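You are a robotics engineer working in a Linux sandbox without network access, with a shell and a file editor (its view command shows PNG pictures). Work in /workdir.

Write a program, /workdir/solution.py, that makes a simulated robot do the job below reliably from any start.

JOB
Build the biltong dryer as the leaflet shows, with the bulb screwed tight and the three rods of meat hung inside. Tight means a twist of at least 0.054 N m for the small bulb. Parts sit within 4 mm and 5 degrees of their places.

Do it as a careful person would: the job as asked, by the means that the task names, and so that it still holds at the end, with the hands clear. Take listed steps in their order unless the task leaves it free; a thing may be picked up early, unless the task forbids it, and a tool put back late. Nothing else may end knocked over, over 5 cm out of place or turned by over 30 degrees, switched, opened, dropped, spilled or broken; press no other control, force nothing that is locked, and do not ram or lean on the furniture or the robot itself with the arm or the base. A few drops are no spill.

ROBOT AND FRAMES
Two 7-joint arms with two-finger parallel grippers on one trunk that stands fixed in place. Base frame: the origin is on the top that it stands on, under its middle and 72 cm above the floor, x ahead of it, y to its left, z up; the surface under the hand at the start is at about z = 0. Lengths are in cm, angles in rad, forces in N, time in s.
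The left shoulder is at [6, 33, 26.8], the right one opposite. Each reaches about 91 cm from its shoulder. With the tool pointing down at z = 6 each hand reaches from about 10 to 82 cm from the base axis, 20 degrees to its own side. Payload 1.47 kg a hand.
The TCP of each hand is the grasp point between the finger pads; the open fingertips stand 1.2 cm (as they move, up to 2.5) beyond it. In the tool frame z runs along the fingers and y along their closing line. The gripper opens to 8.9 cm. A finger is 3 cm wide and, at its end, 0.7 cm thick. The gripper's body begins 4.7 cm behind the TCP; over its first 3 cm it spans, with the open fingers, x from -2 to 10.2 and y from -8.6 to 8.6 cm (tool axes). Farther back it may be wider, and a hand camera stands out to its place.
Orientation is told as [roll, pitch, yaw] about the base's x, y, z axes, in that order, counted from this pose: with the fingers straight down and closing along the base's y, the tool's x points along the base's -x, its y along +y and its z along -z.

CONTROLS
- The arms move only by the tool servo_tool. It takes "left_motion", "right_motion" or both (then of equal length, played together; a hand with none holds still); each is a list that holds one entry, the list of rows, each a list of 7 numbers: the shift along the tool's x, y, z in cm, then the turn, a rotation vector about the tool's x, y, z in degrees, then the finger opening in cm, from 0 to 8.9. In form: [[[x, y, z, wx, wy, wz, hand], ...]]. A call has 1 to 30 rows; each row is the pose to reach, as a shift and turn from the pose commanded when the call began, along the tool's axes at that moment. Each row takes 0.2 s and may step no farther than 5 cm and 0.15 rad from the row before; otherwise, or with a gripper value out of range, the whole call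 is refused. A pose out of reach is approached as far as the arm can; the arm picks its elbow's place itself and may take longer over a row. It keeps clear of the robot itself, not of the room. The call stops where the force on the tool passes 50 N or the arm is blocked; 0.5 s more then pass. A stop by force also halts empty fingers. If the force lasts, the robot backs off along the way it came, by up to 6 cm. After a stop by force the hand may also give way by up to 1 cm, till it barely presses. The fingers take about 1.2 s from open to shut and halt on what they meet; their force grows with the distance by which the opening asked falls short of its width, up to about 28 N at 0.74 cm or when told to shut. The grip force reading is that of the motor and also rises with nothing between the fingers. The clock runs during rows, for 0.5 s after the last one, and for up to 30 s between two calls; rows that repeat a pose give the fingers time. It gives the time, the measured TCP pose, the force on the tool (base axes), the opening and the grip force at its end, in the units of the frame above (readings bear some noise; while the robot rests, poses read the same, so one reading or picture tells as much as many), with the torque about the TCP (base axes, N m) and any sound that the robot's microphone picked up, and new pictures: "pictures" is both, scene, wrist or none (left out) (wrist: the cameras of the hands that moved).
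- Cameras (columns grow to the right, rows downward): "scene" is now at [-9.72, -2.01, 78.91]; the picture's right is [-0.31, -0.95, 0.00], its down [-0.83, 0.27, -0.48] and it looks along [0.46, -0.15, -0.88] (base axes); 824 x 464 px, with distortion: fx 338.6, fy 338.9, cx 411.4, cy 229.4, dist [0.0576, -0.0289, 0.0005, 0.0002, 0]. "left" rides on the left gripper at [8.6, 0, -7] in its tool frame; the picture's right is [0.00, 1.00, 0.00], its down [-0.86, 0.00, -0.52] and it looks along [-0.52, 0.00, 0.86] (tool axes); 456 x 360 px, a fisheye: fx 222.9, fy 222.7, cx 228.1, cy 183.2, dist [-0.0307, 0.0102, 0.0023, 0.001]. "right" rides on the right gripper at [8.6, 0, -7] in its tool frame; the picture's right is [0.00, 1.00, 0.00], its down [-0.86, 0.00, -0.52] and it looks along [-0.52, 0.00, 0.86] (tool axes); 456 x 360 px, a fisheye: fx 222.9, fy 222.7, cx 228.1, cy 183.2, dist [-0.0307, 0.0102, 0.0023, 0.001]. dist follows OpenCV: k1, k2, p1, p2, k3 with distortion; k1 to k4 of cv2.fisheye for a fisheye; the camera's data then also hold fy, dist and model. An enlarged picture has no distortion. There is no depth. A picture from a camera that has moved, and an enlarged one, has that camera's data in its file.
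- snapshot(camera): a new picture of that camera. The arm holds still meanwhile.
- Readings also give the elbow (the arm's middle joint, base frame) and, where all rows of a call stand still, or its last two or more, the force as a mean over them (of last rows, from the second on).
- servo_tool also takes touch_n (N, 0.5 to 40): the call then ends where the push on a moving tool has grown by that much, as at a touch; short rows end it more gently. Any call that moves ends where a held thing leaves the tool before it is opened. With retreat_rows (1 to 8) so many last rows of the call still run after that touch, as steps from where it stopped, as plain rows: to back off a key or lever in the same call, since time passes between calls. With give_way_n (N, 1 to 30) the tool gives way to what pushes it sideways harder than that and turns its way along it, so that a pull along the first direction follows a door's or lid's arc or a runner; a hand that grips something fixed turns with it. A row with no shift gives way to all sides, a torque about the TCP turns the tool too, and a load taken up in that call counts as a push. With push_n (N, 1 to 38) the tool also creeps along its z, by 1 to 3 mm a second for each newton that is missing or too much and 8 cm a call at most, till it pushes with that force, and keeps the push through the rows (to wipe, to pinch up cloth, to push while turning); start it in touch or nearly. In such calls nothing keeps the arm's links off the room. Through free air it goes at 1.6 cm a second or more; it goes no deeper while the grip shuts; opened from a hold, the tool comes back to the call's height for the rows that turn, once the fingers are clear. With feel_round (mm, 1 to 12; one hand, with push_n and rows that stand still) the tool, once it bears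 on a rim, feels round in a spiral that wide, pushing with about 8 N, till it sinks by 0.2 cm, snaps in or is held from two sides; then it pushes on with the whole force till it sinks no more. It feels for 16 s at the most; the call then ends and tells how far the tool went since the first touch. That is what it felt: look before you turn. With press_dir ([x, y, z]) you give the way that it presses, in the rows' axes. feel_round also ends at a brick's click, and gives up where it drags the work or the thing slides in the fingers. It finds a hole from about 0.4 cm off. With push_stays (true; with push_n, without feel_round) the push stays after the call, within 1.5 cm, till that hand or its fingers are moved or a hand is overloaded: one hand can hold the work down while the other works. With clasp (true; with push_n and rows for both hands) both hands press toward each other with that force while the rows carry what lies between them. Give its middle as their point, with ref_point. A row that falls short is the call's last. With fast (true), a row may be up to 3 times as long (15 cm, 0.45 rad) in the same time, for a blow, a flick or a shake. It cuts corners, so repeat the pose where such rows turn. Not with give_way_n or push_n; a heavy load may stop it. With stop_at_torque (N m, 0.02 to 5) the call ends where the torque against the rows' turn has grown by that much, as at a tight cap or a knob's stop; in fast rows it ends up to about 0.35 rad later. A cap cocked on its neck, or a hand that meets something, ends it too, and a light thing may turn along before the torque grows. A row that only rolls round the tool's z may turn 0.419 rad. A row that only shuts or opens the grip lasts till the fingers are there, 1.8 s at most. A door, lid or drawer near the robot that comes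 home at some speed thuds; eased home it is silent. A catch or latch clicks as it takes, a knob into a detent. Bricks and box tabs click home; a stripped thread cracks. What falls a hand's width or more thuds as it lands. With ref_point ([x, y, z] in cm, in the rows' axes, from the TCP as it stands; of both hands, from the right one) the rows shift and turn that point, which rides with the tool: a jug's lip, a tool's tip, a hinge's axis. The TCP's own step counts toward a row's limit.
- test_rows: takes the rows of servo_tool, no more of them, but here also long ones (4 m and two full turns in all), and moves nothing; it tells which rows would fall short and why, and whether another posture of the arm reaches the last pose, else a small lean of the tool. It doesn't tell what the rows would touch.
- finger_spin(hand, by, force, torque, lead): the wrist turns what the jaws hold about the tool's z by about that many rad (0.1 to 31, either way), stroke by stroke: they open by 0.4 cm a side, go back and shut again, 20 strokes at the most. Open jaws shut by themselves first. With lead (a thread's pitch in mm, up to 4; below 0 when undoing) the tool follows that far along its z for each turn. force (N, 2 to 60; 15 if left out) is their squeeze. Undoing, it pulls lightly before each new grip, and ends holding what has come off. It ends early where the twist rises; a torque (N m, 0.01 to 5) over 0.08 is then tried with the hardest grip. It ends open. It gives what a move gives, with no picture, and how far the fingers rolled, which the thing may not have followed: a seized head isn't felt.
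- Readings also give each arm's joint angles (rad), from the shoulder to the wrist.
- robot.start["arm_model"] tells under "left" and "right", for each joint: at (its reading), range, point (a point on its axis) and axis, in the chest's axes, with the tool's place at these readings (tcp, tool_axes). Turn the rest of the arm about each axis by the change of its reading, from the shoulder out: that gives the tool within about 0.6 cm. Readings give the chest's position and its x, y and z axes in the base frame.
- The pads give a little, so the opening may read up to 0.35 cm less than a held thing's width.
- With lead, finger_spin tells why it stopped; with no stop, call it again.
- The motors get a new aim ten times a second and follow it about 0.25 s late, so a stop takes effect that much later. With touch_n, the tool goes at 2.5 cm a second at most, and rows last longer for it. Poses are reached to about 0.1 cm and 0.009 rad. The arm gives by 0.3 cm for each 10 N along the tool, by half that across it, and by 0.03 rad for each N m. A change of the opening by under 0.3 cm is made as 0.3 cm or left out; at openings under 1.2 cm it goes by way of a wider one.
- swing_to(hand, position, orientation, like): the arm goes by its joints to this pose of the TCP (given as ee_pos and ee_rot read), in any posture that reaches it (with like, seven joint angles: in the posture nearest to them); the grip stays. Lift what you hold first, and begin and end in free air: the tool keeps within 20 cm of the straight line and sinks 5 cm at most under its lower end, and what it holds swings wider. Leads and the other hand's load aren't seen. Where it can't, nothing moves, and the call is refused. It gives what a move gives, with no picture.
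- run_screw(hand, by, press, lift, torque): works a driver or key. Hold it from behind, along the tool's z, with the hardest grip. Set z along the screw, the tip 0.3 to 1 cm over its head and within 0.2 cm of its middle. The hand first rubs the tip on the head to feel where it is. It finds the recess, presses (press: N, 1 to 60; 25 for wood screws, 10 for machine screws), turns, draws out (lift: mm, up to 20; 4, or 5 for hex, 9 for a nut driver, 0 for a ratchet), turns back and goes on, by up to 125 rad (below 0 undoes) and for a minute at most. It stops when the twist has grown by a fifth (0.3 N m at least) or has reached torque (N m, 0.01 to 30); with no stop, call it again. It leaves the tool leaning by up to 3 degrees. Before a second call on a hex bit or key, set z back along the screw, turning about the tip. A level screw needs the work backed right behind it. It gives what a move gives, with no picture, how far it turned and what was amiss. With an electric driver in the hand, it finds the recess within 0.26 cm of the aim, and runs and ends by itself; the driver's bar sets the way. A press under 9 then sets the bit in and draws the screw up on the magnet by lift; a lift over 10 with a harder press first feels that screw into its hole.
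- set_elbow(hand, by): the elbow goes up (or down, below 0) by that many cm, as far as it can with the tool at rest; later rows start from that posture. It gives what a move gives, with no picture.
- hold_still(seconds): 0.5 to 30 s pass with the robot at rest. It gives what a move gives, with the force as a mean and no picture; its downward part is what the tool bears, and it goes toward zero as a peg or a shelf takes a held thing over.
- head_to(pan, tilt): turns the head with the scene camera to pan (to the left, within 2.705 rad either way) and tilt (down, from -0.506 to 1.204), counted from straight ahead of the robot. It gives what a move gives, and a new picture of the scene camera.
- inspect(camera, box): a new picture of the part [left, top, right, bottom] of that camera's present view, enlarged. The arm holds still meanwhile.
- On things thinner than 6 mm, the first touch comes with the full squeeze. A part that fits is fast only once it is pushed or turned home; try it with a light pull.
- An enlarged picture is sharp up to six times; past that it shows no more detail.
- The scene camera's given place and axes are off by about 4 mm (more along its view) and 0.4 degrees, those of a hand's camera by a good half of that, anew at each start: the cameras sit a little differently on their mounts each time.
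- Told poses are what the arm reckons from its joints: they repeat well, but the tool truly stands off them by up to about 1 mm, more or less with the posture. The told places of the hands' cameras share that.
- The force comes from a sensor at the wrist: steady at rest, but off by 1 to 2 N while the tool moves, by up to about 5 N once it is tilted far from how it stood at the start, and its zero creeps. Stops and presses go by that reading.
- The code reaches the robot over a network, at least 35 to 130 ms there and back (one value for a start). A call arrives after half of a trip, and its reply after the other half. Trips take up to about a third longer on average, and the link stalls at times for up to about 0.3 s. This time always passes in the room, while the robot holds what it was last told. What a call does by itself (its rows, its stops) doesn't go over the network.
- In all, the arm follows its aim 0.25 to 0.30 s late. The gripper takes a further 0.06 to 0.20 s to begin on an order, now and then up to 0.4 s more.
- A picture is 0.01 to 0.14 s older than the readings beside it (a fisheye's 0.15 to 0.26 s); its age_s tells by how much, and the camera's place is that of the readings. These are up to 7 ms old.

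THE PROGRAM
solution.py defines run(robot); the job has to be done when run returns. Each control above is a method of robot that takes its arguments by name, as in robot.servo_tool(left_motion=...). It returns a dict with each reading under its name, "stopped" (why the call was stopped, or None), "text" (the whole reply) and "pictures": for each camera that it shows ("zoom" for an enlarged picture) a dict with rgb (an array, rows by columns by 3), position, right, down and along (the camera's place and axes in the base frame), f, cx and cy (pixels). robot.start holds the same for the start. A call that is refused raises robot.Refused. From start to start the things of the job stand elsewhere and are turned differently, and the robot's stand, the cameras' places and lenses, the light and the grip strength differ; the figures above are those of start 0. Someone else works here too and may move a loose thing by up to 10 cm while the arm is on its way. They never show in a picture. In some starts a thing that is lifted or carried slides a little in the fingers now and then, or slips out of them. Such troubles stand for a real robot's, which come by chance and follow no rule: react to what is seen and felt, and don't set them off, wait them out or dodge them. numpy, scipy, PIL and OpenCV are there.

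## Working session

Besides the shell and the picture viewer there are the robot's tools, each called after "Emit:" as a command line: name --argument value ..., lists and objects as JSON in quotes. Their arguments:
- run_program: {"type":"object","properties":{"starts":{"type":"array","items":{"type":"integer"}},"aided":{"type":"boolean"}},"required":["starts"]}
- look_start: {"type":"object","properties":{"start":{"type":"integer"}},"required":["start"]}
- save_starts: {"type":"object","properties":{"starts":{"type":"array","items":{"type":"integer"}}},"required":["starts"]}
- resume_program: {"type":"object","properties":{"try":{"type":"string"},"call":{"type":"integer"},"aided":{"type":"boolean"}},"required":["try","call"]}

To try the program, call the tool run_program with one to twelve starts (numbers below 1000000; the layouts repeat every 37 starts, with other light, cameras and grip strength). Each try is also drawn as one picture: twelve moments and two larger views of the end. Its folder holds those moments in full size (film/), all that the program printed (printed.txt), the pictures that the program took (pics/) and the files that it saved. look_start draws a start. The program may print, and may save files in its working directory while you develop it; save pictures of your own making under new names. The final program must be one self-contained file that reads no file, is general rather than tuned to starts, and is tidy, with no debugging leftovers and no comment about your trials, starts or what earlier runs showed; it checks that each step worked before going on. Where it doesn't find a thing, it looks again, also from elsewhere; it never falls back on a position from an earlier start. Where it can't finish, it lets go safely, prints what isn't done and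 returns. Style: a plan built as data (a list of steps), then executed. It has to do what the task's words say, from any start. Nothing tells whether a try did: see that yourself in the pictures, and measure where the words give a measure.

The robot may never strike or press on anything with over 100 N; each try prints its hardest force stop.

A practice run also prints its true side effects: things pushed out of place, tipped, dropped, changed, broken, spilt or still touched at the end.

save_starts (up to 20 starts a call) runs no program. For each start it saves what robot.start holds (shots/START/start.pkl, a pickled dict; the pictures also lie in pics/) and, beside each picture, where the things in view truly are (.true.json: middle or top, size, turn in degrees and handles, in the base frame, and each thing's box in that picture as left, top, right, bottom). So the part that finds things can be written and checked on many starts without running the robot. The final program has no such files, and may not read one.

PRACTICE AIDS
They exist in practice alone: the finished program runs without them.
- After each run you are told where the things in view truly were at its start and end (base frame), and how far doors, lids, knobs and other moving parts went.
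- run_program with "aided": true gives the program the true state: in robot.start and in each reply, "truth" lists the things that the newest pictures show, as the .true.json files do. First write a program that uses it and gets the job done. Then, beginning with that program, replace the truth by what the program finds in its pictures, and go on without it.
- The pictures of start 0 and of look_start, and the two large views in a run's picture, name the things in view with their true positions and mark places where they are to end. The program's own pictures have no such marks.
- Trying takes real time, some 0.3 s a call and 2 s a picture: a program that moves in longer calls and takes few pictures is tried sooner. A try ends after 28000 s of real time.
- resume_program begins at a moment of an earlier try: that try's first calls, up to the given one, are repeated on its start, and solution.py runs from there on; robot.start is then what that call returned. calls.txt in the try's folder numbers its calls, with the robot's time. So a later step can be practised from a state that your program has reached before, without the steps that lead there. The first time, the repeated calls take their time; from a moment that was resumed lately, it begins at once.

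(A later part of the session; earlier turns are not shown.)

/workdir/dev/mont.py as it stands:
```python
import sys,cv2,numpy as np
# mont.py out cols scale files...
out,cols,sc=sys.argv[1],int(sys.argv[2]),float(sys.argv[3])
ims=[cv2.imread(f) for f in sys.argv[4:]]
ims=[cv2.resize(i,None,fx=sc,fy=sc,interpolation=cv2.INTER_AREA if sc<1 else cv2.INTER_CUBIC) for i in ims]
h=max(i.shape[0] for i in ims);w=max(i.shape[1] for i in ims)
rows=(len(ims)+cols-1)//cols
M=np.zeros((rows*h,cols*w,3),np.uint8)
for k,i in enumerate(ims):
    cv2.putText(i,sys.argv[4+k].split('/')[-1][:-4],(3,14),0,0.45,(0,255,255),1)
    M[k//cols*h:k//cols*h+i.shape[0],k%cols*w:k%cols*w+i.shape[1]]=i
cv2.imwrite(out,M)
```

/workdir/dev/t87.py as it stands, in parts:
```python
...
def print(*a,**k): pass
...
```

```bash
cd /workdir; cat src/60_build.py | sed -n 1,300p
```

```text
# ---------------------------------------------------------------- building

HOVER = 8.0
TOUCH = 4.0
# Shares of a thing's edges that a fit has to find, and by how much it has to beat the expected one.
PLAIN, SURE, LIKELY, DOUBT = 0.62, 0.45, 0.3, 0.06
SLIDES = ((0, 0), (2, 0), (0.6, 0.3), (0.6, -0.3), (0.6, 0.6), (0.6, -0.6))
FOOT_ROOM = 9.5
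STIRRING_AREA = 4.0
HELD = (0.5, 0.04, 0.5, 0.01, 0.1, 0.01)
STEADY = (0.05, 0.05, 0.02, 0.001, 0.001, 0.003)
ATTEMPTS = 14
PLACES, ENOUGH = 4, 0.62
NUDGES = ((0, 0), (0, 0), (0, 0.15), (0, -0.15), (0.1, 0), (-0.1, 0), (0.12, 0.15), (-0.12, -0.15),
          (0.12, -0.15), (-0.12, 0.15), (0, 0.3), (0, -0.3), (0.22, 0), (-0.22, 0))


@dataclass
class Move:
    """grip is the tool's pose in the thing's axes; likeness is how the thing is to be turned in its place."""
    step: Step
    thing: Thing
    hand: Hand
    hold: Hold
    grip: np.ndarray
    likeness: np.ndarray = None
    origin: np.ndarray = None

    @property
    def taking(self):
        return self.thing.pose @ self.grip

    @property
    def hover(self):
        return self.taking @ shift(z=-HOVER)

    @property
    def entry(self):
        return self.step.entry + HOVER * self.hold.swivels

    def bulk(self):
        """Points of the hand and its load, in the tool's axes."""
        swings = np.linspace(-PI / 2, PI / 2, 7) if self.hold.swivels else [0.0]
        loads = [apply(turn(y=swing) @ inverse(self.grip), self.thing.shape.skin) for swing in swings]
        return np.vstack([gripper_skin(self.hold.width), *loads])


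class Builder(Bench):
    def __init__(self, robot):
        super().__init__(robot)
        self.carried = None

    def goal(self, step):
        """The part's place, as the thing that takes it really stands."""
        return self.all(step.host)[0].pose @ step.place

    def nearest_first(self, thing):
        return sorted(self.hands, key=lambda hand: hand.outward * (self.base.pose[1, 3] - thing.pose[1, 3]))

    def options(self, step, thing, hand):
        """The hand's ways to take the thing and to put it in, the easiest and roomiest first."""
        hold = step.hold or hold_for(thing)
        goal, obstacles, known = shift(z=step.short) @ self.goal(step), self.obstacles(hand, thing), {}

        def cost(pose, opening):
            key = (opening, *pose.round(2).ravel())
            if key not in known:
                known[key] = hand.strain(pose)
                over = [moved for back in (1, 3, 5, HOVER) for moved in (pose @ shift(z=-back), shift(z=back) @ pose)]
                over += [shift(z=up) @ start for start in over[-2:] for up in np.arange(3, OVER_PARTS - start[2, 3], 3)]
                for poses, weight in (([pose], 0.7), (over, 1.5)):
                    if known[key] < math.inf:
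                        gap = clearance(gripper_skin(opening), poses, obstacles, 1.5)
                        known[key] += weight * (1.5 - gap) ** 2 if gap > -0.1 else math.inf
            return known[key]

        rated = []
        for own_cost, grip in hold.grips:
            taking = thing.pose @ grip
            own_cost += sum(separation(grip, tried, 4) < 2 for tried in thing.tried_grips)
            if cost(taking, hold.opening) < math.inf:
                own_cost += 8 * (0.5 - clearance(gripper_skin(hold.width), [taking], obstacles, 0.5))
                ends = [(goal @ likeness @ grip, likeness) for likeness in thing.kind.likenesses()]
                costs = [(cost(end, hold.release) + 0.05 * abs(hand.polar(end)[3] - hand.polar(taking)[3]), likeness)
                         for end, likeness in ends]
                placing_cost, likeness = min(costs, key=lambda entry: entry[0])
                rating = own_cost + cost(taking, hold.opening) + placing_cost
                rated.append((rating, Move(step, thing, hand, hold, grip, likeness)))
        return [move for rating, move in sorted(rated, key=lambda entry: entry[0]) if rating < math.inf]

    def above(self, move, height):
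        """The tool's pose that holds the part so high over its place."""
        return shift(z=height) @ self.goal(move.step) @ move.likeness @ move.grip

    def height(self, move):
        return (move.hand.pose @ inverse(move.grip))[2, 3] - self.goal(move.step)[2, 3]

    def choose(self, step, thing, most=30):
        """A move that an arm can make from beginning to end, if there is one among so many of its options."""
        for hand in [self.other(self.carried.hand)] if self.carried else self.nearest_first(thing):
            if not self.carried:
                self.park(self.other(hand))
            if hand.wound:
                self.park(hand)
            for move in self.options(step, thing, hand)[:most]:
                coming = next(self.ways(hand, move.hover, gripper_skin(move.hold.opening), self.obstacles(hand)), None)
                goings = self.routes(hand, move.taking, self.above(move, move.entry + 1.2), move.bulk(),
                                     self.obstacles(hand, thing))
                if (coming and hand.reaches([*coming, move.taking])
                        and any(hand.reaches([*coming, *going, self.above(move, 0)]) for going in goings)):
                    return move
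                print('   option refused', hand.side, bool(coming), where(move.taking @ inverse(DOWN)))  #DBG
        return None

    def examine(self, thing, pictures, span, starts=()):
        """Fits the thing and its riders to close pictures, also from other starts. Returns the fit's support."""
        fits = []
        for start in (thing.pose, *starts):
            seen = thing.whole()
            seen.suppose(start)
            share = locate(seen, pictures, (span, span, 0, 0, 0, 0), self.scenery(*thing.group))
            fits.append((share if self.possible(thing, seen.pose) else 0.0, seen.pose))
        share, pose = max(fits, key=lambda fit: fit[0])
        print('   examine', thing.kind.name, ' '.join('%.2f' % f[0] for f in fits), where(thing.pose), '->', where(pose), pictures[-1].number)  #DBG
        if share > LIKELY:
            thing.move_to(pose)
        return share

    def close_up(self, camera, *things, margin=1.0):
        return self.take(camera, np.vstack([thing.corners + side * margin for thing in things for side in (-1, 1)]))

    def circle_over(self, hand, spot, count):
        """Takes the hand to so many viewpoints round the spot, one for each item drawn."""
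        self.park(self.other(hand))
        views = (hand.viewpoint(spot, bearing, 1.2, 41) for bearing in COMPASS)
        return itertools.islice((v for v in views if hand.strain(v) < math.inf and self.visit(hand, v)), count)

    def verify(self, thing, poses):
        """Looks closely at the first few places among the poses. Returns the support and the pose at each."""
        kind, before, fits = thing.kind, thing.pose, []
        while poses and len(fits) < PLACES and all(share < ENOUGH for share, _ in fits):
            near = [distance(pose @ kind.middle, poses[0] @ kind.middle) < 4 for pose in poses]
            here = list(itertools.compress(poses, near))
            poses = [pose for pose, is_near in zip(poses, near) if not is_near]
            thing.move_to(here[0])
            hand = self.nearest_first(thing)[0]
            pictures = [self.close_up(hand.camera, thing, margin=2.5)
                        for _ in self.circle_over(hand, (thing.pose @ kind.middle)[:3, 3] * (1, 1, 0), 2)]
            pictures.append(self.close_up(self.scene, thing, margin=2.5))
            starts = here[1:3] + [other for pose in here[:2] for other in kind.lookalikes(pose, thing.handled)]
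            share = self.examine(thing, pictures, 1.0, starts)
            fits.append((share - self.staleness(thing, thing.pose), thing.pose))
            thing.move_to(before)
        return fits

    def find_again(self, thing):
        """Looks for a thing that is not where it was: round about, and all over if that fails or keeps misleading.
        It may have fallen over, above all if it has been in the fingers, and a round one may have rolled far."""
        (x, y), hand = thing.pose[:2, 3], self.nearest_first(thing)[0]
        pictures = [self.take(hand.camera), self.take(self.scene)]
        safe_height, self.safe_height = self.safe_height, max(self.safe_height, OVER_PARTS)
        pictures += [self.take(hand.camera) for _ in self.circle_over(hand, (x, y, 0), 3)]
        self.park(hand)
        pictures.append(self.take(self.scene))
        around, landings = ((x - 18, x + 18), (y - 18, y + 18)), self.landings(thing)
        fits = self.verify(thing, self.matches(thing, pictures, around, landings if thing.handled else ()))
        if len(thing.guesses) % 3 == 2 or all(share < SURE for share, _ in fits):
            pictures = self.tour(FIRST_VIEWS + MORE_VIEWS)[1] + pictures
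            fits += self.verify(thing, self.matches(thing, pictures, TABLE, () if thing.kind.turns else landings))
        if any(thing.kind.tipping) and all(share < SURE for share, _ in fits):
            fits += self.verify(thing, self.matches(thing, pictures, around, landings))
        share, pose = max(fits, key=lambda fit: fit[0] * thing.odds(fit[1]) ** 0.2, default=(0, None))
        if share < LIKELY:
            raise GiveUp(f'the {thing.kind.name} is nowhere to be seen')
        thing.settle(pose)
        thing.guesses.append(thing.pose)
        thing.handled |= thing.pose[2, 2] < 0.7
        self.safe_height = safe_height

    def close_in(self, move, sure):
        """Goes down to the thing, looking on the way. Returns whether it lay as expected and nothing was met."""
        hand, thing, expected = move.hand, move.thing, move.thing.pose
        own, scene = self.close_up(hand.camera, thing), self.close_up(self.scene, thing.holder or thing)
        scene.slack = Estimate(np.eye(4), SLACK)
        if thing.holder:
            share = min(self.examine(thing.holder, [self.take(hand.camera), scene], 1.0),
                        self.examine(thing, [own], 0.3))
        else:
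            starts = thing.kind.lookalikes(expected, thing.handled and not (thing.kind.turns or self.carried))
            share = self.examine(thing, [scene, own], 1.0, starts)
        if share < sure or alignment(expected, thing.pose) < 0:
            return False
        if not hand.line(move.taking @ shift(z=-4.5), 0.5, touch_n=TOUCH):
            return False
        near = self.close_up(hand.camera, thing)
        self.examine(thing, [own, near], 0.3)
        print('   near %.2f' % support(thing, [near], self.scenery(thing))[0])  #DBG
        if support(thing, [near], self.scenery(thing))[0] < LIKELY:
            return False
        near_enough = 0.8 if tipped(thing.pose) else 0.35
        return hand.line(move.taking, 0.5, touch_n=TOUCH) or distance(hand.pose, move.taking) < near_enough

    def pick_up(self, step, thing):
        sure = LIKELY if thing.lost else SURE
        move, thing.lost = self.choose(step, thing), True
        if not move:
            raise OutOfReach(f'neither hand can take the {thing.kind.name} to its place')
        hand, hold = move.hand, move.hold
        thing.tried_grips.append(move.grip)
        print('  take', hand.side, where(move.taking @ inverse(DOWN)), 'put', where(self.above(move, 0) @ inverse(DOWN)))  #DBG
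        hand.opening = hold.opening
        if not self.visit(hand, move.hover):
            # That speaks against the grip rather than against where the thing was found.
            thing.tried_grips, thing.guesses = thing.tried_grips + 2 * [move.grip], thing.guesses[:-1]
            raise Mishap('the hand was stopped on its way')
        expected = thing.pose
        if self.close_in(move, sure):
            hand.grip(0.0)
            thing.handled = True
            say(hand, '   gripped')  #DBG
            gripped = thing.pose
            seen = self.examine(thing, [self.close_up(hand.camera, thing)], 0.5) > LIKELY
            thing.move_to(gripped)
            if seen and -0.25 < hand.width - hold.width < 0.35:
                move.origin, thing.lost, thing.guesses, self.carried = thing.pose, False, [], move
                thing.home = thing.pose if thing.home is None else thing.home
                self.draw_clear(move)
                return move
            hand.grip(hold.opening)
        elif self.met_bottom(move):
            thing.pose = thing.pose @ thing.kind.flip
        say(hand, '   failed')  #DBG
        hand.line(hand.aim @ shift(z=-5))
        thing.lost = alignment(expected, thing.pose) > 0
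        trouble = 'was not where it had been' if thing.lost else 'lies the other way up'
        raise Mishap(f'the {thing.kind.name} {trouble}')

    def draw_clear(self, move):
        """Draws a thing that lies at the foot of the arm away from there, where it would catch when lifted."""
        outwards = min(apply(move.thing.pose, move.thing.shape.skin)[:, :2] - move.hand.shoulder, key=np.linalg.norm)
        lacking = FOOT_ROOM - np.linalg.norm(outwards)
        if lacking > 0:
            self.carry(move, shift(*lacking * unit(outwards), 0.8) @ move.hand.aim, 0.5, touch_n=TOUCH)
            say(move.hand, '   drawn %.1f' % lacking)  #DBG

    def met_bottom(self, move):
        """Whether a finger that was to go into a fallen dish has been stopped at the height of its rim."""
        return (move.hold is HOLDS[DISH] and move.thing.handled and not self.carried
                and bool(move.hand.reply['stopped']) and 1.1 < distance(move.hand.pose, move.taking) < 2.7)

    def turn_over(self, step, thing, hold):
        """One hand takes the thing as it lies and holds it out sideways; the other takes it from there."""
        side = self.hands.index(self.nearest_first(thing)[0])
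        held_out = shift(*HANDOVER) @ turn(z=side * PI) @ hold.offer
        showing = Step('hold it out', thing.kind, inverse(self.base.pose) @ held_out, 0, 0, hold=hold)
        offer = self.pick_up(showing, thing)
        if not self.carry_to(offer, self.above(offer, 0)):
            raise Mishap('the way to the other hand was blocked')
        move = self.pick_up(step, thing)
        move.origin = thing.home
        offer.hand.grip(offer.hold.release)
        offer.hand.line(offer.hand.aim @ shift(z=-HOVER), 1.0)
        self.park(offer.hand)
        return move

    def ways_aside(self, step, thing):
        """Steps that would set the thing down in the open, turned so that it can be taken to its place from there."""
        lying = thing.pose
        holds = SIDE_HOLDS[thing.kind] if abs(lying[2, 2]) < 0.5 else [hold_for(thing)]
        for pose in self.clearings(thing):
            thing.pose = pose
            takeable = hold_for(thing).offer is not None or self.choose(step, thing, 1)
            thing.pose = lying
            for hold in holds if takeable else ():
                yield Step('set it aside', thing.kind, inverse(self.base.pose) @ pose, 1.0, 0.0, hold=hold)

    def move_aside(self, step, thing):
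        asides = itertools.islice(self.ways_aside(step, thing), 6)
        aside = next((aside for aside in asides if self.choose(aside, thing, 4)), None)
        print('   aside', aside and where(self.goal(aside)))  #DBG
        if aside:
            move = self.pick_up(aside, thing)
            if not self.carry_to(move, self.above(move, move.entry + 1.2)):
                raise Mishap('the way to the open table was blocked')
            self.bring(move, -0.5, step=0.25)
            self.let_go(move)
            thing.lost = True

    def fetch(self, step, thing):
        """Gets the part into a hand, held so that it can be put in. Where that cannot be done as it lies, a small one
        is moved first, and a flat one that leans is taken as if it lay."""
        def take(hold):
            if hold.offer is None:
                return self.pick_up(replace(step, hold=hold), thing)
            return self.turn_over(step, thing, hold)

        usual = hold_for(thing)
        try:
```

```bash
cd /workdir; cat src/60_build.py | sed -n 300,570p; cat src/90_run.py
```

```text
        try:
            return take(usual)
        except OutOfReach:
            if self.carried:
                raise
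            if thing.kind in SIDE_HOLDS:
                self.move_aside(step, thing)
            elif tipped(thing.pose) and RESCUES.get(thing.kind, usual) is not usual:
                return take(RESCUES[thing.kind])
            raise

    def track(self, move):
        """Notes where the load has got to, and that it is still in the fingers."""
        hand, thing = move.hand, move.thing
        thing.pose = hand.pose @ inverse(move.grip)
        if hand.width < max(0.4 * move.hold.width, move.hold.width - 0.5):
            print('SLIP', thing.kind.name, where(thing.pose), hand.reply['time_s'])  #DBG
            thing.lost, self.carried = level_distance(thing.pose, move.origin) > 4, None
            thing.pose = upright(shift(z=-thing.pose[2, 3]) @ thing.pose) if thing.lost else move.origin
            thing.ride(None)
            raise Mishap(f'the {thing.kind.name} slipped from the fingers')

    def carry(self, move, goal, step, **options):
        """Moves the hand with its load straight to the goal, or as far as it gets."""
        move.hand.line(goal, step, **options)
        if move.hand.reply['stopped']: say(move.hand, '   stop')  #DBG
        self.track(move)

    def carry_to(self, move, goal):
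        """Takes the load round whatever is in the way. Returns whether it got there."""
        arrived = self.travel(move.hand, goal, move.bulk(), self.obstacles(move.hand, move.thing))
        self.track(move)
        return arrived

    def bring(self, move, height, nudge=(0, 0), step=1.0):
        self.carry(move, shift(*self.base.pose[:2, :2] @ nudge) @ self.above(move, height), step, touch_n=TOUCH)

    def watch(self, *things):
        """Close pictures of the things from all three cameras."""
        pictures = [self.close_up(camera, *things) for camera in (*(hand.camera for hand in self.hands), self.scene)]
        for picture in pictures:
            picture.slack = Estimate(np.eye(4), SLACK)
        return pictures

    def follow_base(self, pictures):
        """Fits the dryer, as far as it is built, to the pictures. Returns whether it is still about where it was."""
        rest = self.scenery(*self.base.group)
        for spans in ((0.6, 0.6, 0, 0, 0, 0), (2.5, 2.5, 0, 0, 0, 0.2)):
            dryer = self.base.whole()
            share = locate(dryer, pictures, spans, rest, 2, 4)
            print('   base %.2f' % share, where(dryer.pose))  #DBG
            if share > SURE + 0.1:
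                break
        if share > SURE:
            self.base.move_to(dryer.pose)
        return share > SURE

    def fit_load(self, move, pictures):
        """Fits the part in the fingers; unless it is round or plainly sits as it did, also as if it had slid or swung.
        Returns the support and the fitted body, whose pose is that of a tool that would hold it as before."""
        shape, fits = Shape(), []
        shape.include(move.thing.shape, inverse(move.grip))
        for slide, swing in SLIDES if move.thing.kind.turns else SLIDES[:1]:
            held = Body(shape, move.hand.pose @ shift(z=slide) @ turn(y=swing), HELD)
            share = locate(held, pictures, (1.0, 0, 1.6, 0, 0.2, 0), self.scenery(move.thing))
            print('    load', slide, swing, '%.2f' % share, difference(move.hand.pose, held.pose))  #DBG
            fits.append((share - DOUBT * bool(fits), held))
            if fits[0][0] > PLAIN:
                break
        return max(fits, key=lambda fit: fit[0])

    def sight(self, move):
        """Measures where the dryer stands and how the part sits in the fingers."""
        hand, thing = move.hand, move.thing
        pictures = self.watch(thing, *self.base.group)
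        if not self.follow_base(pictures):
            self.base.lost = True
            raise Mishap('the base was not where it had been')
        share, held = self.fit_load(move, pictures)
        if share < LIKELY:
            raise Mishap(f'the {thing.kind.name} sits wrongly in the fingers')
        dryer = self.base.whole()
        dryer.doubt(STEADY)
        adjust([held, dryer], pictures, self.scenery(thing, *self.base.group))
        self.base.move_to(dryer.pose)
        print('   sight', where(self.base.pose), 'held %.2f' % share, difference(hand.pose, held.pose), ['%.2f' % support(held, [p], self.scenery(thing))[0] for p in pictures], pictures[0].number)  #DBG
        thing.pose = held.pose @ inverse(move.grip)
        move.grip = inverse(thing.pose) @ hand.pose
        if not thing.kind.turns:
            move.likeness = turn(z=heading(thing.pose) - heading(self.goal(move.step)))

    def check_host(self, move):
        """Makes sure that the part which is to take the load has not been knocked from its place."""
        host = self.all(move.step.host)[0]
        host.ride(None)
        host.built = self.sits(step_for(host.kind), host, LIKELY)
        if not host.built:
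            move.origin = move.thing.home
            raise Mishap(f'the {host.kind.name} no longer sits in its place')
        host.ride(self.base)

    def put_in(self, move):
        step, hand = move.step, move.hand
        if not self.carry_to(move, self.above(move, move.entry + 1.2)):
            raise Mishap('the way to the dryer was blocked')
        move.thing.ride(None)
        if step.host is not BASE:
            self.check_host(move)
        self.sight(move)
        if move.entry > step.mouth + 2:
            self.bring(move, move.entry + 0.5)
            self.bring(move, step.mouth + 1.2)
            self.sight(move)
        for nudge in NUDGES:
            self.bring(move, step.mouth + 0.5, nudge)
            self.bring(move, -0.3, nudge, 0.25)
            print('   lowered to %.2f' % self.height(move), nudge)  #DBG
            if self.height(move) < step.play:
                return
            self.carry(move, shift(z=max(1.0, step.mouth + 1.0 - self.height(move))) @ hand.aim, 1.0)
            self.sight(move)
        raise Mishap(f'the {move.thing.kind.name} does not go in')

    def screw(self, move):
        """Turns the bulb about a turn at a time, setting the hand back on its axis in between."""
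        hand, hold, spot = move.hand, move.hold, apply(self.goal(move.step), (0, 0, 2.7))
        hand.grip(hold.release)
        self.carried = None
        hand.line(pinch(spot, hold.width, heading(hand.aim @ inverse(DOWN))))
        hand.follow(hand.sweep(hand.aim, pinch(spot, hold.width, hand.polar(hand.aim)[0] + PI)))
        for _ in range(12):
            hand.raise_elbow()
            hand.grip(hold.release)
            hand.line(pinch(spot, hold.width, heading(hand.aim @ inverse(DOWN))))
            hand.read(self.robot.finger_spin(hand=hand.side, by=6.0, torque=move.step.twist, lead=2.8))
            hand.aim = hand.pose
            print('   spin', hand.reply['stopped'], hand.reply['fingers rolled'], where(hand.pose @ inverse(DOWN)), hand.joints, hand.reply['time_s'])  #DBG
            if 'torque asked for' in (hand.reply['stopped'] or '') and hand.reply['fingers rolled'] < 0.3:
                return
        self.let_go(move)
        raise GiveUp('the bulb does not get tight')

    def let_go(self, move):
        hand = move.hand
        hand.grip(move.hold.release)
        self.carried = None
        hand.line(hand.aim @ shift(z=-4), 1.0)
        hand.line(shift(z=5) @ hand.aim)

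    def put_back(self):
        """Sets what a hand still holds down where it came from, or failing that on what lies under it."""
        move = self.carried
        height = max(HOVER, move.entry + 1.2)
        if not self.carry_to(move, shift(z=height) @ move.origin @ move.grip):
            height = move.thing.corners[:, 2].min()
        self.carry(move, shift(z=-height) @ move.hand.aim, 0.5, touch_n=TOUCH)
        self.let_go(move)

    def sits(self, step, thing, sure):
        """Looks whether the part sits in its place."""
        pictures = self.watch(thing)
        self.follow_base(pictures)
        goal = least_turned(self.goal(step) @ thing.kind.likenesses(), thing.pose)
        placed = Body(thing.shape, goal, SEATED)
        as_planned = locate(placed, pictures, (0.3, 0.3, 0, 0, 0, 0), self.scenery(thing), hops=0)
        last, thing.pose = thing.pose, goal
        stuck = [shift(z=step.mouth * part) @ goal for part in (0.5, 1.0) if thing.lost]
        share = self.examine(thing, pictures, 0.5, [last, *stuck])
        print('   planned %.2f' % as_planned, difference(goal, placed.pose))  #DBG
        if as_planned > share - (2 * DOUBT if step.snug else DOUBT):
            thing.pose = placed.pose
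        thing.lost = max(share, as_planned) < sure
        error = difference(goal, thing.pose)
        print('   placed', error)  #DBG
        if thing.lost:
            thing.pose = last
        elif np.linalg.norm(error[:3]) < 0.38 and error[2] < 0.26 and np.linalg.norm(error[3:5]) < 0.04:
            thing.pose = goal if step.snug else thing.pose
            return True
        return False

    def swings(self, things):
        """Whether pictures of the things that are taken one after another differ."""
        layers = []
        for pause in (2.0, 0.1, 0.2, 0.1, 0.15):
            time.sleep(pause)
            picture = self.close_up(self.scene, *things)
            layers.append(cv2.GaussianBlur(picture.rgb, (0, 0), 1.5) / picture.rgb.mean())
        pixel = distance(picture.pose, things[0].pose) / picture.data['f']
        print('   stirs %.2f' % (np.count_nonzero(np.ptp(layers, axis=0).max(axis=2) > 0.17) * pixel ** 2), picture.number)  #DBG
        return np.count_nonzero(np.ptp(layers, axis=0).max(axis=2) > 0.17) * pixel ** 2 > STIRRING_AREA

    def steady(self, thing):
        """Stops a hanging thing's swing by resting the fingertips on its top."""
        hand = min(self.hands, key=lambda hand: distance(hand.pose, thing.pose))
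        rest = min((pinch(apply(thing.pose, thing.kind.top[:3, 3]), 0.0, heading(thing.pose) + yaw) for yaw in ACROSS),
                   key=lambda pose: hand.strain(pose) + separation(hand.aim, pose, 1))
        hand.opening = 0.0
        if not self.visit(hand, shift(z=4) @ rest):
            raise Mishap('the hand was stopped on its way')
        hand.line(shift(z=0.5) @ rest, 0.5, touch_n=TOUCH)
        hand.line(shift(z=-0.5) @ rest, 0.25, touch_n=TOUCH)
        say(hand, '   steadied %.2f' % (hand.pose[2, 3] - rest[2, 3]))  #DBG
        hand.line(shift(z=0.4) @ hand.aim, 0.1)
        hand.line(shift(z=HOVER) @ rest)

    def calm(self, latest):
        """Steadies the thing and those that hang beside it in turn, for as long as any is seen to swing."""
        hung = [latest] + [thing for thing in self.all(latest.kind) if thing.built][::-1]
        for thing in 4 * hung:
            if not self.swings(hung):
                return
            self.steady(thing)
        print(f'A {latest.kind.name} may still swing.')

    def second_look(self, step, thing, sure):
        for hand in self.hands:
            self.park(hand)
        return self.sits(step, thing, sure)

    def attempt(self, step, thing):
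        """Clears up after the last attempt, if any, and puts the part in unless a second look shows that it is in."""
        if self.carried:
            self.put_back()
        if self.base.lost:
            self.find_again(self.base)
            self.base.lost = False
        if step.host is not BASE and not self.all(step.host)[0].built:
            self.perform(step_for(step.host))
        if thing.lost and level_distance(thing.pose, self.goal(step)) < 2 and self.second_look(step, thing, PLAIN):
            return
        if thing.lost:
            self.find_again(thing.holder or thing)
        if distance(thing.pose, self.goal(step)) < 2 and self.second_look(step, thing, SURE):
            return
        move = self.fetch(step, thing)
        self.put_in(move)
        if step.twist:
            self.screw(move)
        self.let_go(move)
        if not self.sits(step, thing, LIKELY):
            raise (GiveUp if step.twist else Mishap)(f'the {thing.kind.name} does not sit in its place')

    def perform(self, step):
        thing = next((thing for thing in self.all(step.kind) if not thing.built), None)
        if not thing:
            raise GiveUp(f'the {step.kind.name} is nowhere to be seen')
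        patience = ATTEMPTS
        while patience > 0:
            try:
                self.attempt(step, thing)
                if step.dangles:
                    self.calm(thing)
            except Mishap as mishap:
                print(f'{step.name}: {mishap}')
                patience -= 3 if isinstance(mishap, OutOfReach) else 1
            else:
                thing.built = True
                thing.ride(self.base)
                return
        raise GiveUp(f'too many attempts to {step.name} have failed')

    def stand_back(self):
        """Empties the hands and takes them out of the way."""
        actions = [self.put_back] if self.carried else []
        for action in actions + [functools.partial(self.park, hand) for hand in self.hands]:
            try:
                action()
            except (GiveUp, Mishap, self.robot.Refused) as trouble:
                print(trouble)


def run(robot):
    builder, steps = Builder(robot), list(PLAN)
    try:
        builder.survey()
        while steps:
            builder.perform(steps[0])
            steps.pop(0)
        print('The dryer is built.')
    except Exception as reason:
        print(f'Stopped: {reason}. Not done: {"; ".join(step.name for step in steps)}.')
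    builder.stand_back()
```

```bash
cd /workdir; sed -n 395,440p runs/070_start158/calls.txt; ls runs/070_start158 runs/070_start158/film; ls runs/070_start158/pics | grep png | tail -40 | tr '\n' ' '; grep -n "def stand_shape" -A22 src/27_kit.py; grep -n "def rod_shape" -A22 src/27_kit.py
```

```text
395 691.7 s servo_tool
396 691.8 s snapshot
397 692.0 s test_rows
398 697.6 s servo_tool
399 699.5 s servo_tool
400 699.6 s snapshot
401 702.8 s test_rows
402 709.2 s servo_tool
403 709.4 s inspect
404 709.5 s test_rows
405 712.9 s servo_tool
406 713.0 s snapshot
407 713.1 s test_rows
408 717.6 s servo_tool
409 717.6 s snapshot
410 717.8 s test_rows
411 722.2 s servo_tool
412 722.4 s snapshot
413 722.5 s test_rows
414 726.5 s servo_tool
415 726.6 s inspect
416 726.7 s test_rows
417 730.8 s servo_tool
418 730.9 s snapshot
419 731.0 s test_rows
420 735.5 s servo_tool
421 735.6 s snapshot
422 735.7 s test_rows
423 739.0 s servo_tool
424 739.1 s snapshot
425 739.2 s test_rows
426 742.4 s servo_tool
427 742.5 s snapshot
428 742.7 s test_rows
429 746.5 s servo_tool
430 747.5 s set_elbow
431 747.6 s snapshot
432 747.7 s test_rows
433 751.0 s servo_tool
434 751.1 s inspect
435 751.2 s test_rows
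436 757.7 s servo_tool
437 758.8 s set_elbow
438 758.9 s inspect
439 759.0 s test_rows
440 762.5 s servo_tool
runs/070_start158:
calls.txt
film
film.png
pics
printed.txt
solution.py

runs/070_start158/film:
00_0s.png
01_18s.png
02_47s.png
03_71s.png
04_128s.png
05_226s.png
06_306s.png
07_383s.png
08_486s.png
09_603s.png
10_700s.png
11_797s.png
389_zoom.png 390_zoom.png 392_zoom.png 393_zoom.png 400_zoom.png 401_zoom.png 402_right.png 404_zoom.png 407_zoom.png 416_zoom.png 417_zoom.png 420_zoom.png 423_right.png 424_scene.png 427_right.png 430_right.png 433_right.png 437_scene.png 440_zoom.png 443_left.png 446_left.png 449_left.png 452_zoom.png 455_left.png 458_left.png 462_left.png 465_left.png 469_left.png 472_zoom.png 476_zoom.png 479_right.png 482_right.png 485_right.png 488_zoom.png 492_right.png 496_right.png 499_right.png 503_zoom.png 504_zoom.png 505_scene.png 149:def stand_shape():
150-    shape = Shape(1.5)
151-    shape.box(16.25, 13.75, 0, MAT - 0.1, x=-0.15)
152-    for side in (-1, 1):
153-        shape.box(6.15, 0.6, MAT - 0.1, 14.05, x=9.15, y=side * SLOT_Y)
154-    shape.paint(BLUE, rectangle(2.1, SLOT_Y, 14.2, x=9.2) + rectangle(5, 1.5, MAT, x=9.2) + rectangle(6, 9, MAT, x=-4))
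155-    return shape
156-
157-
158-def leaflet_shape():
159-    shape = Shape(2.0)
160-    face = [(-9.6, 21.1, 0.2), (-9.6, -21.1, 0.2), (5.7, -21.1, 26.5), (5.7, 21.1, 26.5)]
161-    shape.loop(face)
162-    shape.paint(GREY, [(0.58 * z - 9.6, y, z) for z in (2, 13, 24) for y in range(-19, 20, 4)])
163-    shape.solids.append(Solid(face + rectangle(9.6, 21.1, 0)))
164-    return shape
105:def rod_shape():
106-    shape, frame = Shape(1.0), shift(z=ROD_AXIS) @ turn(x=PI / 2)
107-    shape.lathe((0.4, -12), (0.4, 12), frame=frame)
108-    for side in (-1, 1):
109-        for radius, y in ((0.4, 12), (0.5, 8.4), (0.5, 5.3)):
110-            shape.loop(list(apply(frame, circle(radius, side * y, 8))))
111-        shape.solids += [block(0.45, 0.95, 0, 8.0, y=side * y) for y in (5.3, 8.4)]
112-    shape.paint(GREY, [(0, y, ROD_AXIS) for y in (-9, -3, 3, 9)])
113-    return shape
114-
115-
116-def lid_shape():
117-    shape = Shape(1.0)
118-    shape.box(7.4, 13.0, 0, 1.6)
119-    shape.lathe((2.75, 1.6), (2.75, 3.2))
120-    for radius, z, facing in ((2.75, 1.6, SIDEWAYS), (2.75, 3.2, None), (2.33, 3.2, None)):
121-        shape.ring(radius, z, facing)
122-    shape.paint(WOOD, rectangle(6, 11, 1.6) + rectangle(5, 4, 1.6))
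123-    shape.paint((-0.1, 0.4), circle(2.2, 3.2, 8))
124-    return shape
125-
126-
127-def fan_shape():
```

```bash
cd /workdir; P=runs/070_start158/pics; python3 dev/mont.py pics/a.png 3 1.0 $P/389_zoom.png $P/392_zoom.png $P/393_zoom.png $P/400_zoom.png $P/401_zoom.png $P/402_right.png $P/404_zoom.png $P/407_zoom.png $P/416_zoom.png $P/417_zoom.png $P/420_zoom.png $P/423_right.png; python3 -c "
import cv2; i=cv2.imread('/workdir/pics/a.png'); print(i.shape); s=1500/i.shape[1]; cv2.imwrite('/workdir/pics/a.png',cv2.resize(i,None,fx=s,fy=s,interpolation=cv2.INTER_AREA))"; sed -n 355,396p runs/070_start158/calls.txt
```

```text
(1840, 2472, 3)
355 634.7 s inspect
356 635.0 s inspect
357 635.2 s inspect
358 635.5 s test_rows
359 635.6 s test_rows
360 635.9 s test_rows
361 636.0 s test_rows
362 642.9 s servo_tool
363 643.7 s servo_tool
364 643.8 s inspect
365 643.9 s inspect
366 644.1 s snapshot
367 649.2 s servo_tool
368 649.3 s inspect
369 653.1 s servo_tool
370 654.3 s servo_tool
371 654.4 s inspect
372 655.5 s test_rows
373 657.1 s servo_tool
374 657.3 s test_rows
375 657.4 s test_rows
376 657.6 s test_rows
377 657.7 s test_rows
378 665.0 s servo_tool
379 665.9 s servo_tool
380 666.0 s inspect
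381 666.1 s inspect
382 673.6 s servo_tool
383 673.7 s inspect
384 677.5 s servo_tool
385 678.6 s servo_tool
386 678.7 s snapshot
387 678.8 s snapshot
388 679.0 s test_rows
389 683.4 s servo_tool
390 683.5 s snapshot
391 683.6 s test_rows
392 688.1 s servo_tool
393 688.2 s snapshot
394 688.4 s test_rows
395 691.7 s servo_tool
396 691.8 s snapshot
```

View /workdir/pics/a.png

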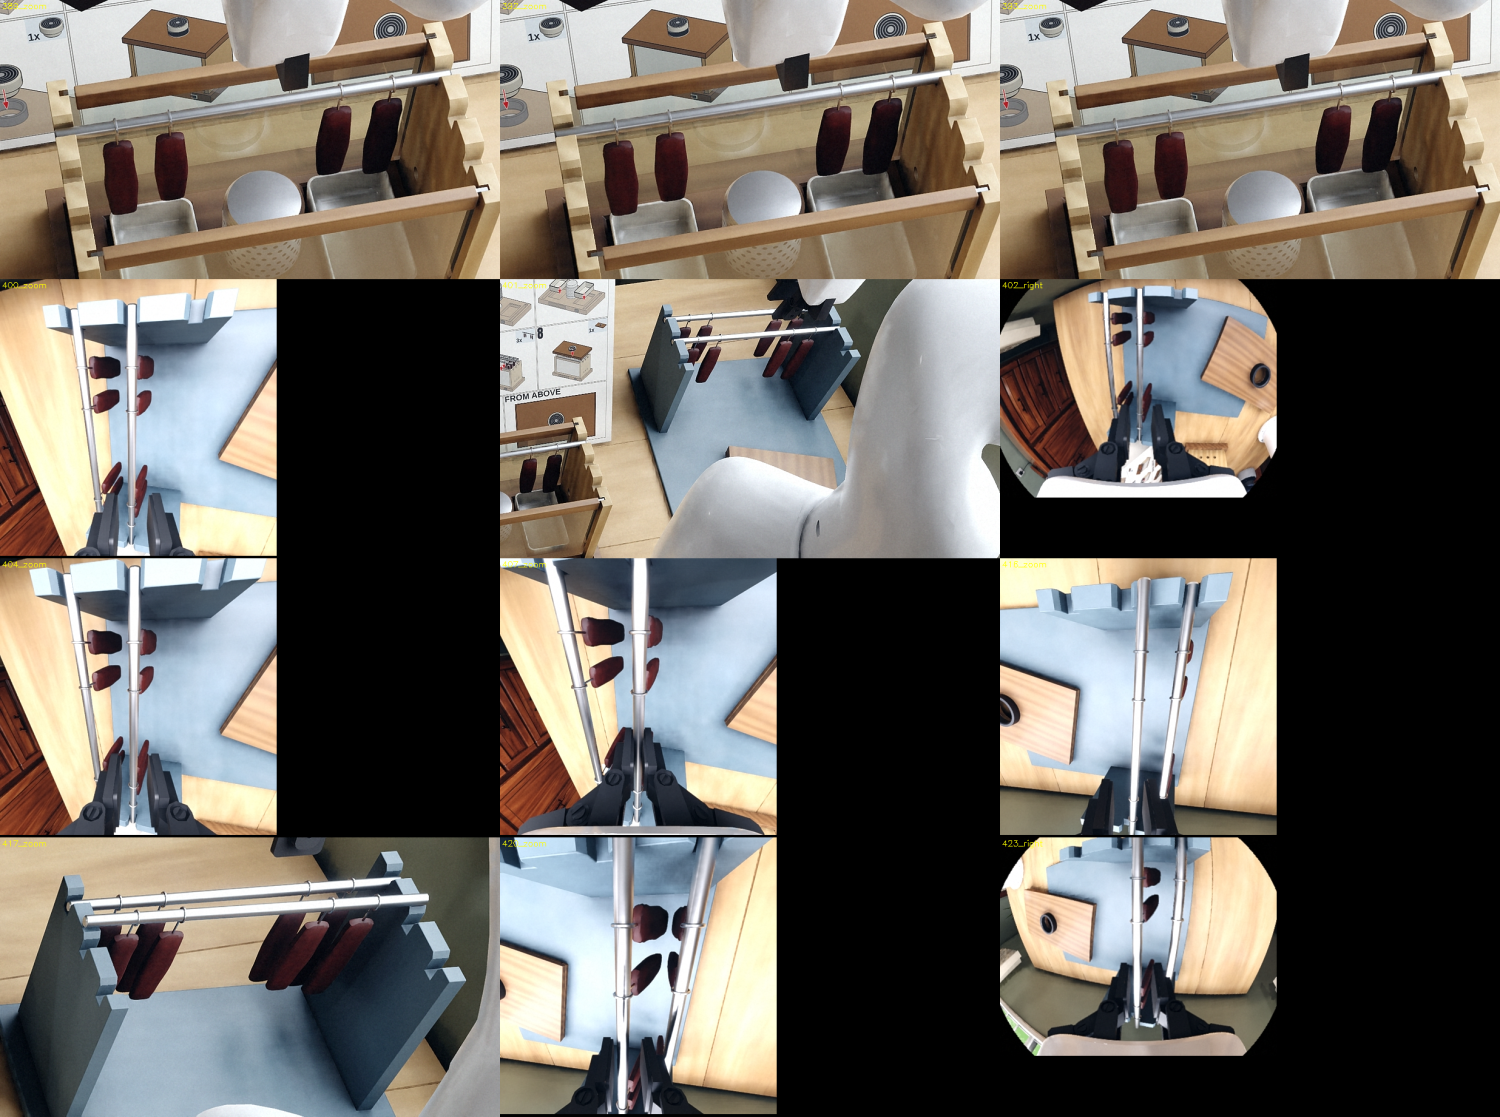

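```bash
cd /workdir; P=runs/070_start158/pics; python3 dev/mont.py pics/a.png 2 1.5 $P/423_right.png $P/427_right.png $P/430_right.png $P/433_right.png; python3 - <<E
import cv2,numpy as np
a=cv2.imread('/workdir/pics/a.png'); b=cv2.imread('/workdir/runs/070_start158/pics/437_scene.png'); c=cv2.imread('/workdir/runs/070_start158/pics/417_zoom.png')
b=cv2.resize(b[0:200,450:800],(684,391),interpolation=cv2.INTER_CUBIC); c=cv2.resize(c,(684,391))
cv2.imwrite('/workdir/pics/a.png',np.vstack([a,np.hstack([b,c])]))
E
cat dev/bench.py; cat dev/t85.py; cat dev/lost.sh dev/z.sh dev/final.sh
```

```text
import os; os.environ['OMP_NUM_THREADS']=os.environ['OPENBLAS_NUM_THREADS']='1'
exec(open('/workdir/dev/fake.py').read())
cv2.setNumThreads(1)
C=json.load(open('/workdir/dev/cases.json'))
C[73]['true']=[52.88,22.85,2.7,0,36.4]
C.append(dict(run='068_start151',step=1,kind='guard',at=[11.3,20.9,8,0,0],true=[15.9,12.9,2.4,121,90],pics=None))
def setup(n):
    c=C[n]; run=c['run']; b=builder(run,c['step']); kind=KINDS[c['kind']]
    first=min(int(f[-6:-4]) for f in glob.glob(f'/workdir/runs/{run}/state_*.pkl'))
    old=state(run,first)
    cands=[t for t in b.all(kind) if not t.built]; thing=cands[0]; thing.ride(None); thing.handled=True
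    at=shift(c['at'][0],c['at'][1],0)@turn(z=math.radians(c['at'][3]))
    if level_distance(at,thing.pose)>4: thing.pose=at
    mount={'scene':b.scene.mount,'left':b.hands[0].camera.mount,'right':b.hands[1].camera.mount}
    if c['pics']: pics=[pic_of(shot(run,k)) for k in range(c['pics'][0],c['pics'][1]+1)]
    else:
        P='/workdir/runs/067_start151/pics/'; pics=[]
        for name in ('139_left','140_scene','143_left','147_left','152_left','157_scene'):
            d=load(P+name); cam=name.split('_')[1]; scr=[]
            if cam=='left':
                pose=Picture(d,mount[cam]).told@inverse(b.hands[0].camera_place); scr=[(pose,s) for s in gripper_solids(7.2)]
            pics.append(Picture(d,mount[cam],None,scr))
    wide=[]
    for k in range(2,30):
        if not os.path.exists(f'/workdir/runs/{run}/shot_{k:03d}.pkl'): break
        s=shot(run,k)
        if s['tag']: break
        if s['data'].get('model') in ('fisheye','radial'): wide.append(pic_of(s,mount[s['camera']]))
    b.surveyed=wide; b.layout=[(t,o.placed()) for t,o in zip(b.things,old)]
    for t in b.things: t.handled=t.handled or t.built
    return c,b,thing,pics
def is_true(c,thing,pose,tol=1.5,ang=14):
    if not c['true']: return False
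    t=c['true']
    for p in (pose,pose@thing.kind.flip) if not thing.kind.turns else (pose,):
        if np.linalg.norm(p[:3,3]-t[:3])<tol and abs(math.degrees(tilt(p))-t[4])<ang: return True
    return False
_search=search
CASE=[0]
def search(*a):
    f=f'/tmp/search_{CASE[0]}.pkl'
    if not os.path.exists(f): pickle.dump(_search(*a),open(f,'wb'))
    return pickle.load(open(f,'rb'))
exec(open('/workdir/dev/bench.py').read())
import builtins
lines=[]
def print(*a,**k): lines.append(' '.join(map(str,a)))
for n in map(int,sys.argv[1:]):
    CASE[0]=n; c,b,thing,pics=setup(n); x,y=thing.pose[:2,3]; t0=time.time(); lines.clear()
    M=b.matches(thing,pics,((x-18,x+18),(y-18,y+18)),b.landings(thing))
    k=next((k for k,p in enumerate(M) if is_true(c,thing,p)),None)
    open(f'/tmp/cands_{n}.txt','w').write('\n'.join(lines)+'\n')
    good=sorted(lines,key=lambda l:-(float(l.split('(')[0].split()[-2])-float(l.split('(')[0].split()[-1])))[:1]
    builtins.print(n,c['kind'],'true at',k,'of',len(M),c['true'],'first',where(M[0]) if M else None,'|',good[0][8+len(c['kind']):] if good else '','%.0f s'%(time.time()-t0),flush=True)
#!/bin/bash
# lost.sh RUN FIRST LAST x y yaw : resume right after a slip
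cd /workdir; (python3 -c "s=open('dev/body.py').read()%($2,$3,'$1');print(s[:s.index('def run(robot)')]);print('LOST=($4,$5,$6)')"; cat dev/body_lost.py) | dev/y.sh
#!/bin/bash
# step build: z.sh FIRST LAST [run folder to resume from]
cd /workdir; python3 -c "import sys;print(open('dev/body.py').read()%($1,$2,'$3'))" | dev/y.sh
if [ -n "$3" ]; then python3 -c "import pickle;print('resume at call',pickle.load(open('runs/$3/state_%02d.pkl'%$1,'rb'))['calls'])"; fi
#!/bin/bash
# final build: concatenates the sources without the debug lines
cd /workdir
python3 - <<'PY'
import glob, re
parts = []
for name in sorted(glob.glob('src/*.py')):
    lines = [line for line in open(name).read().split('\n') if not line.rstrip().endswith('#DBG')]
    parts.append('\n'.join(lines).strip('\n'))
open('solution.py', 'w').write('\n\n\n'.join(parts) + '\n')
PY
python3 -m py_compile solution.py && wc solution.py && awk 'length > 120' solution.py | wc -l
```

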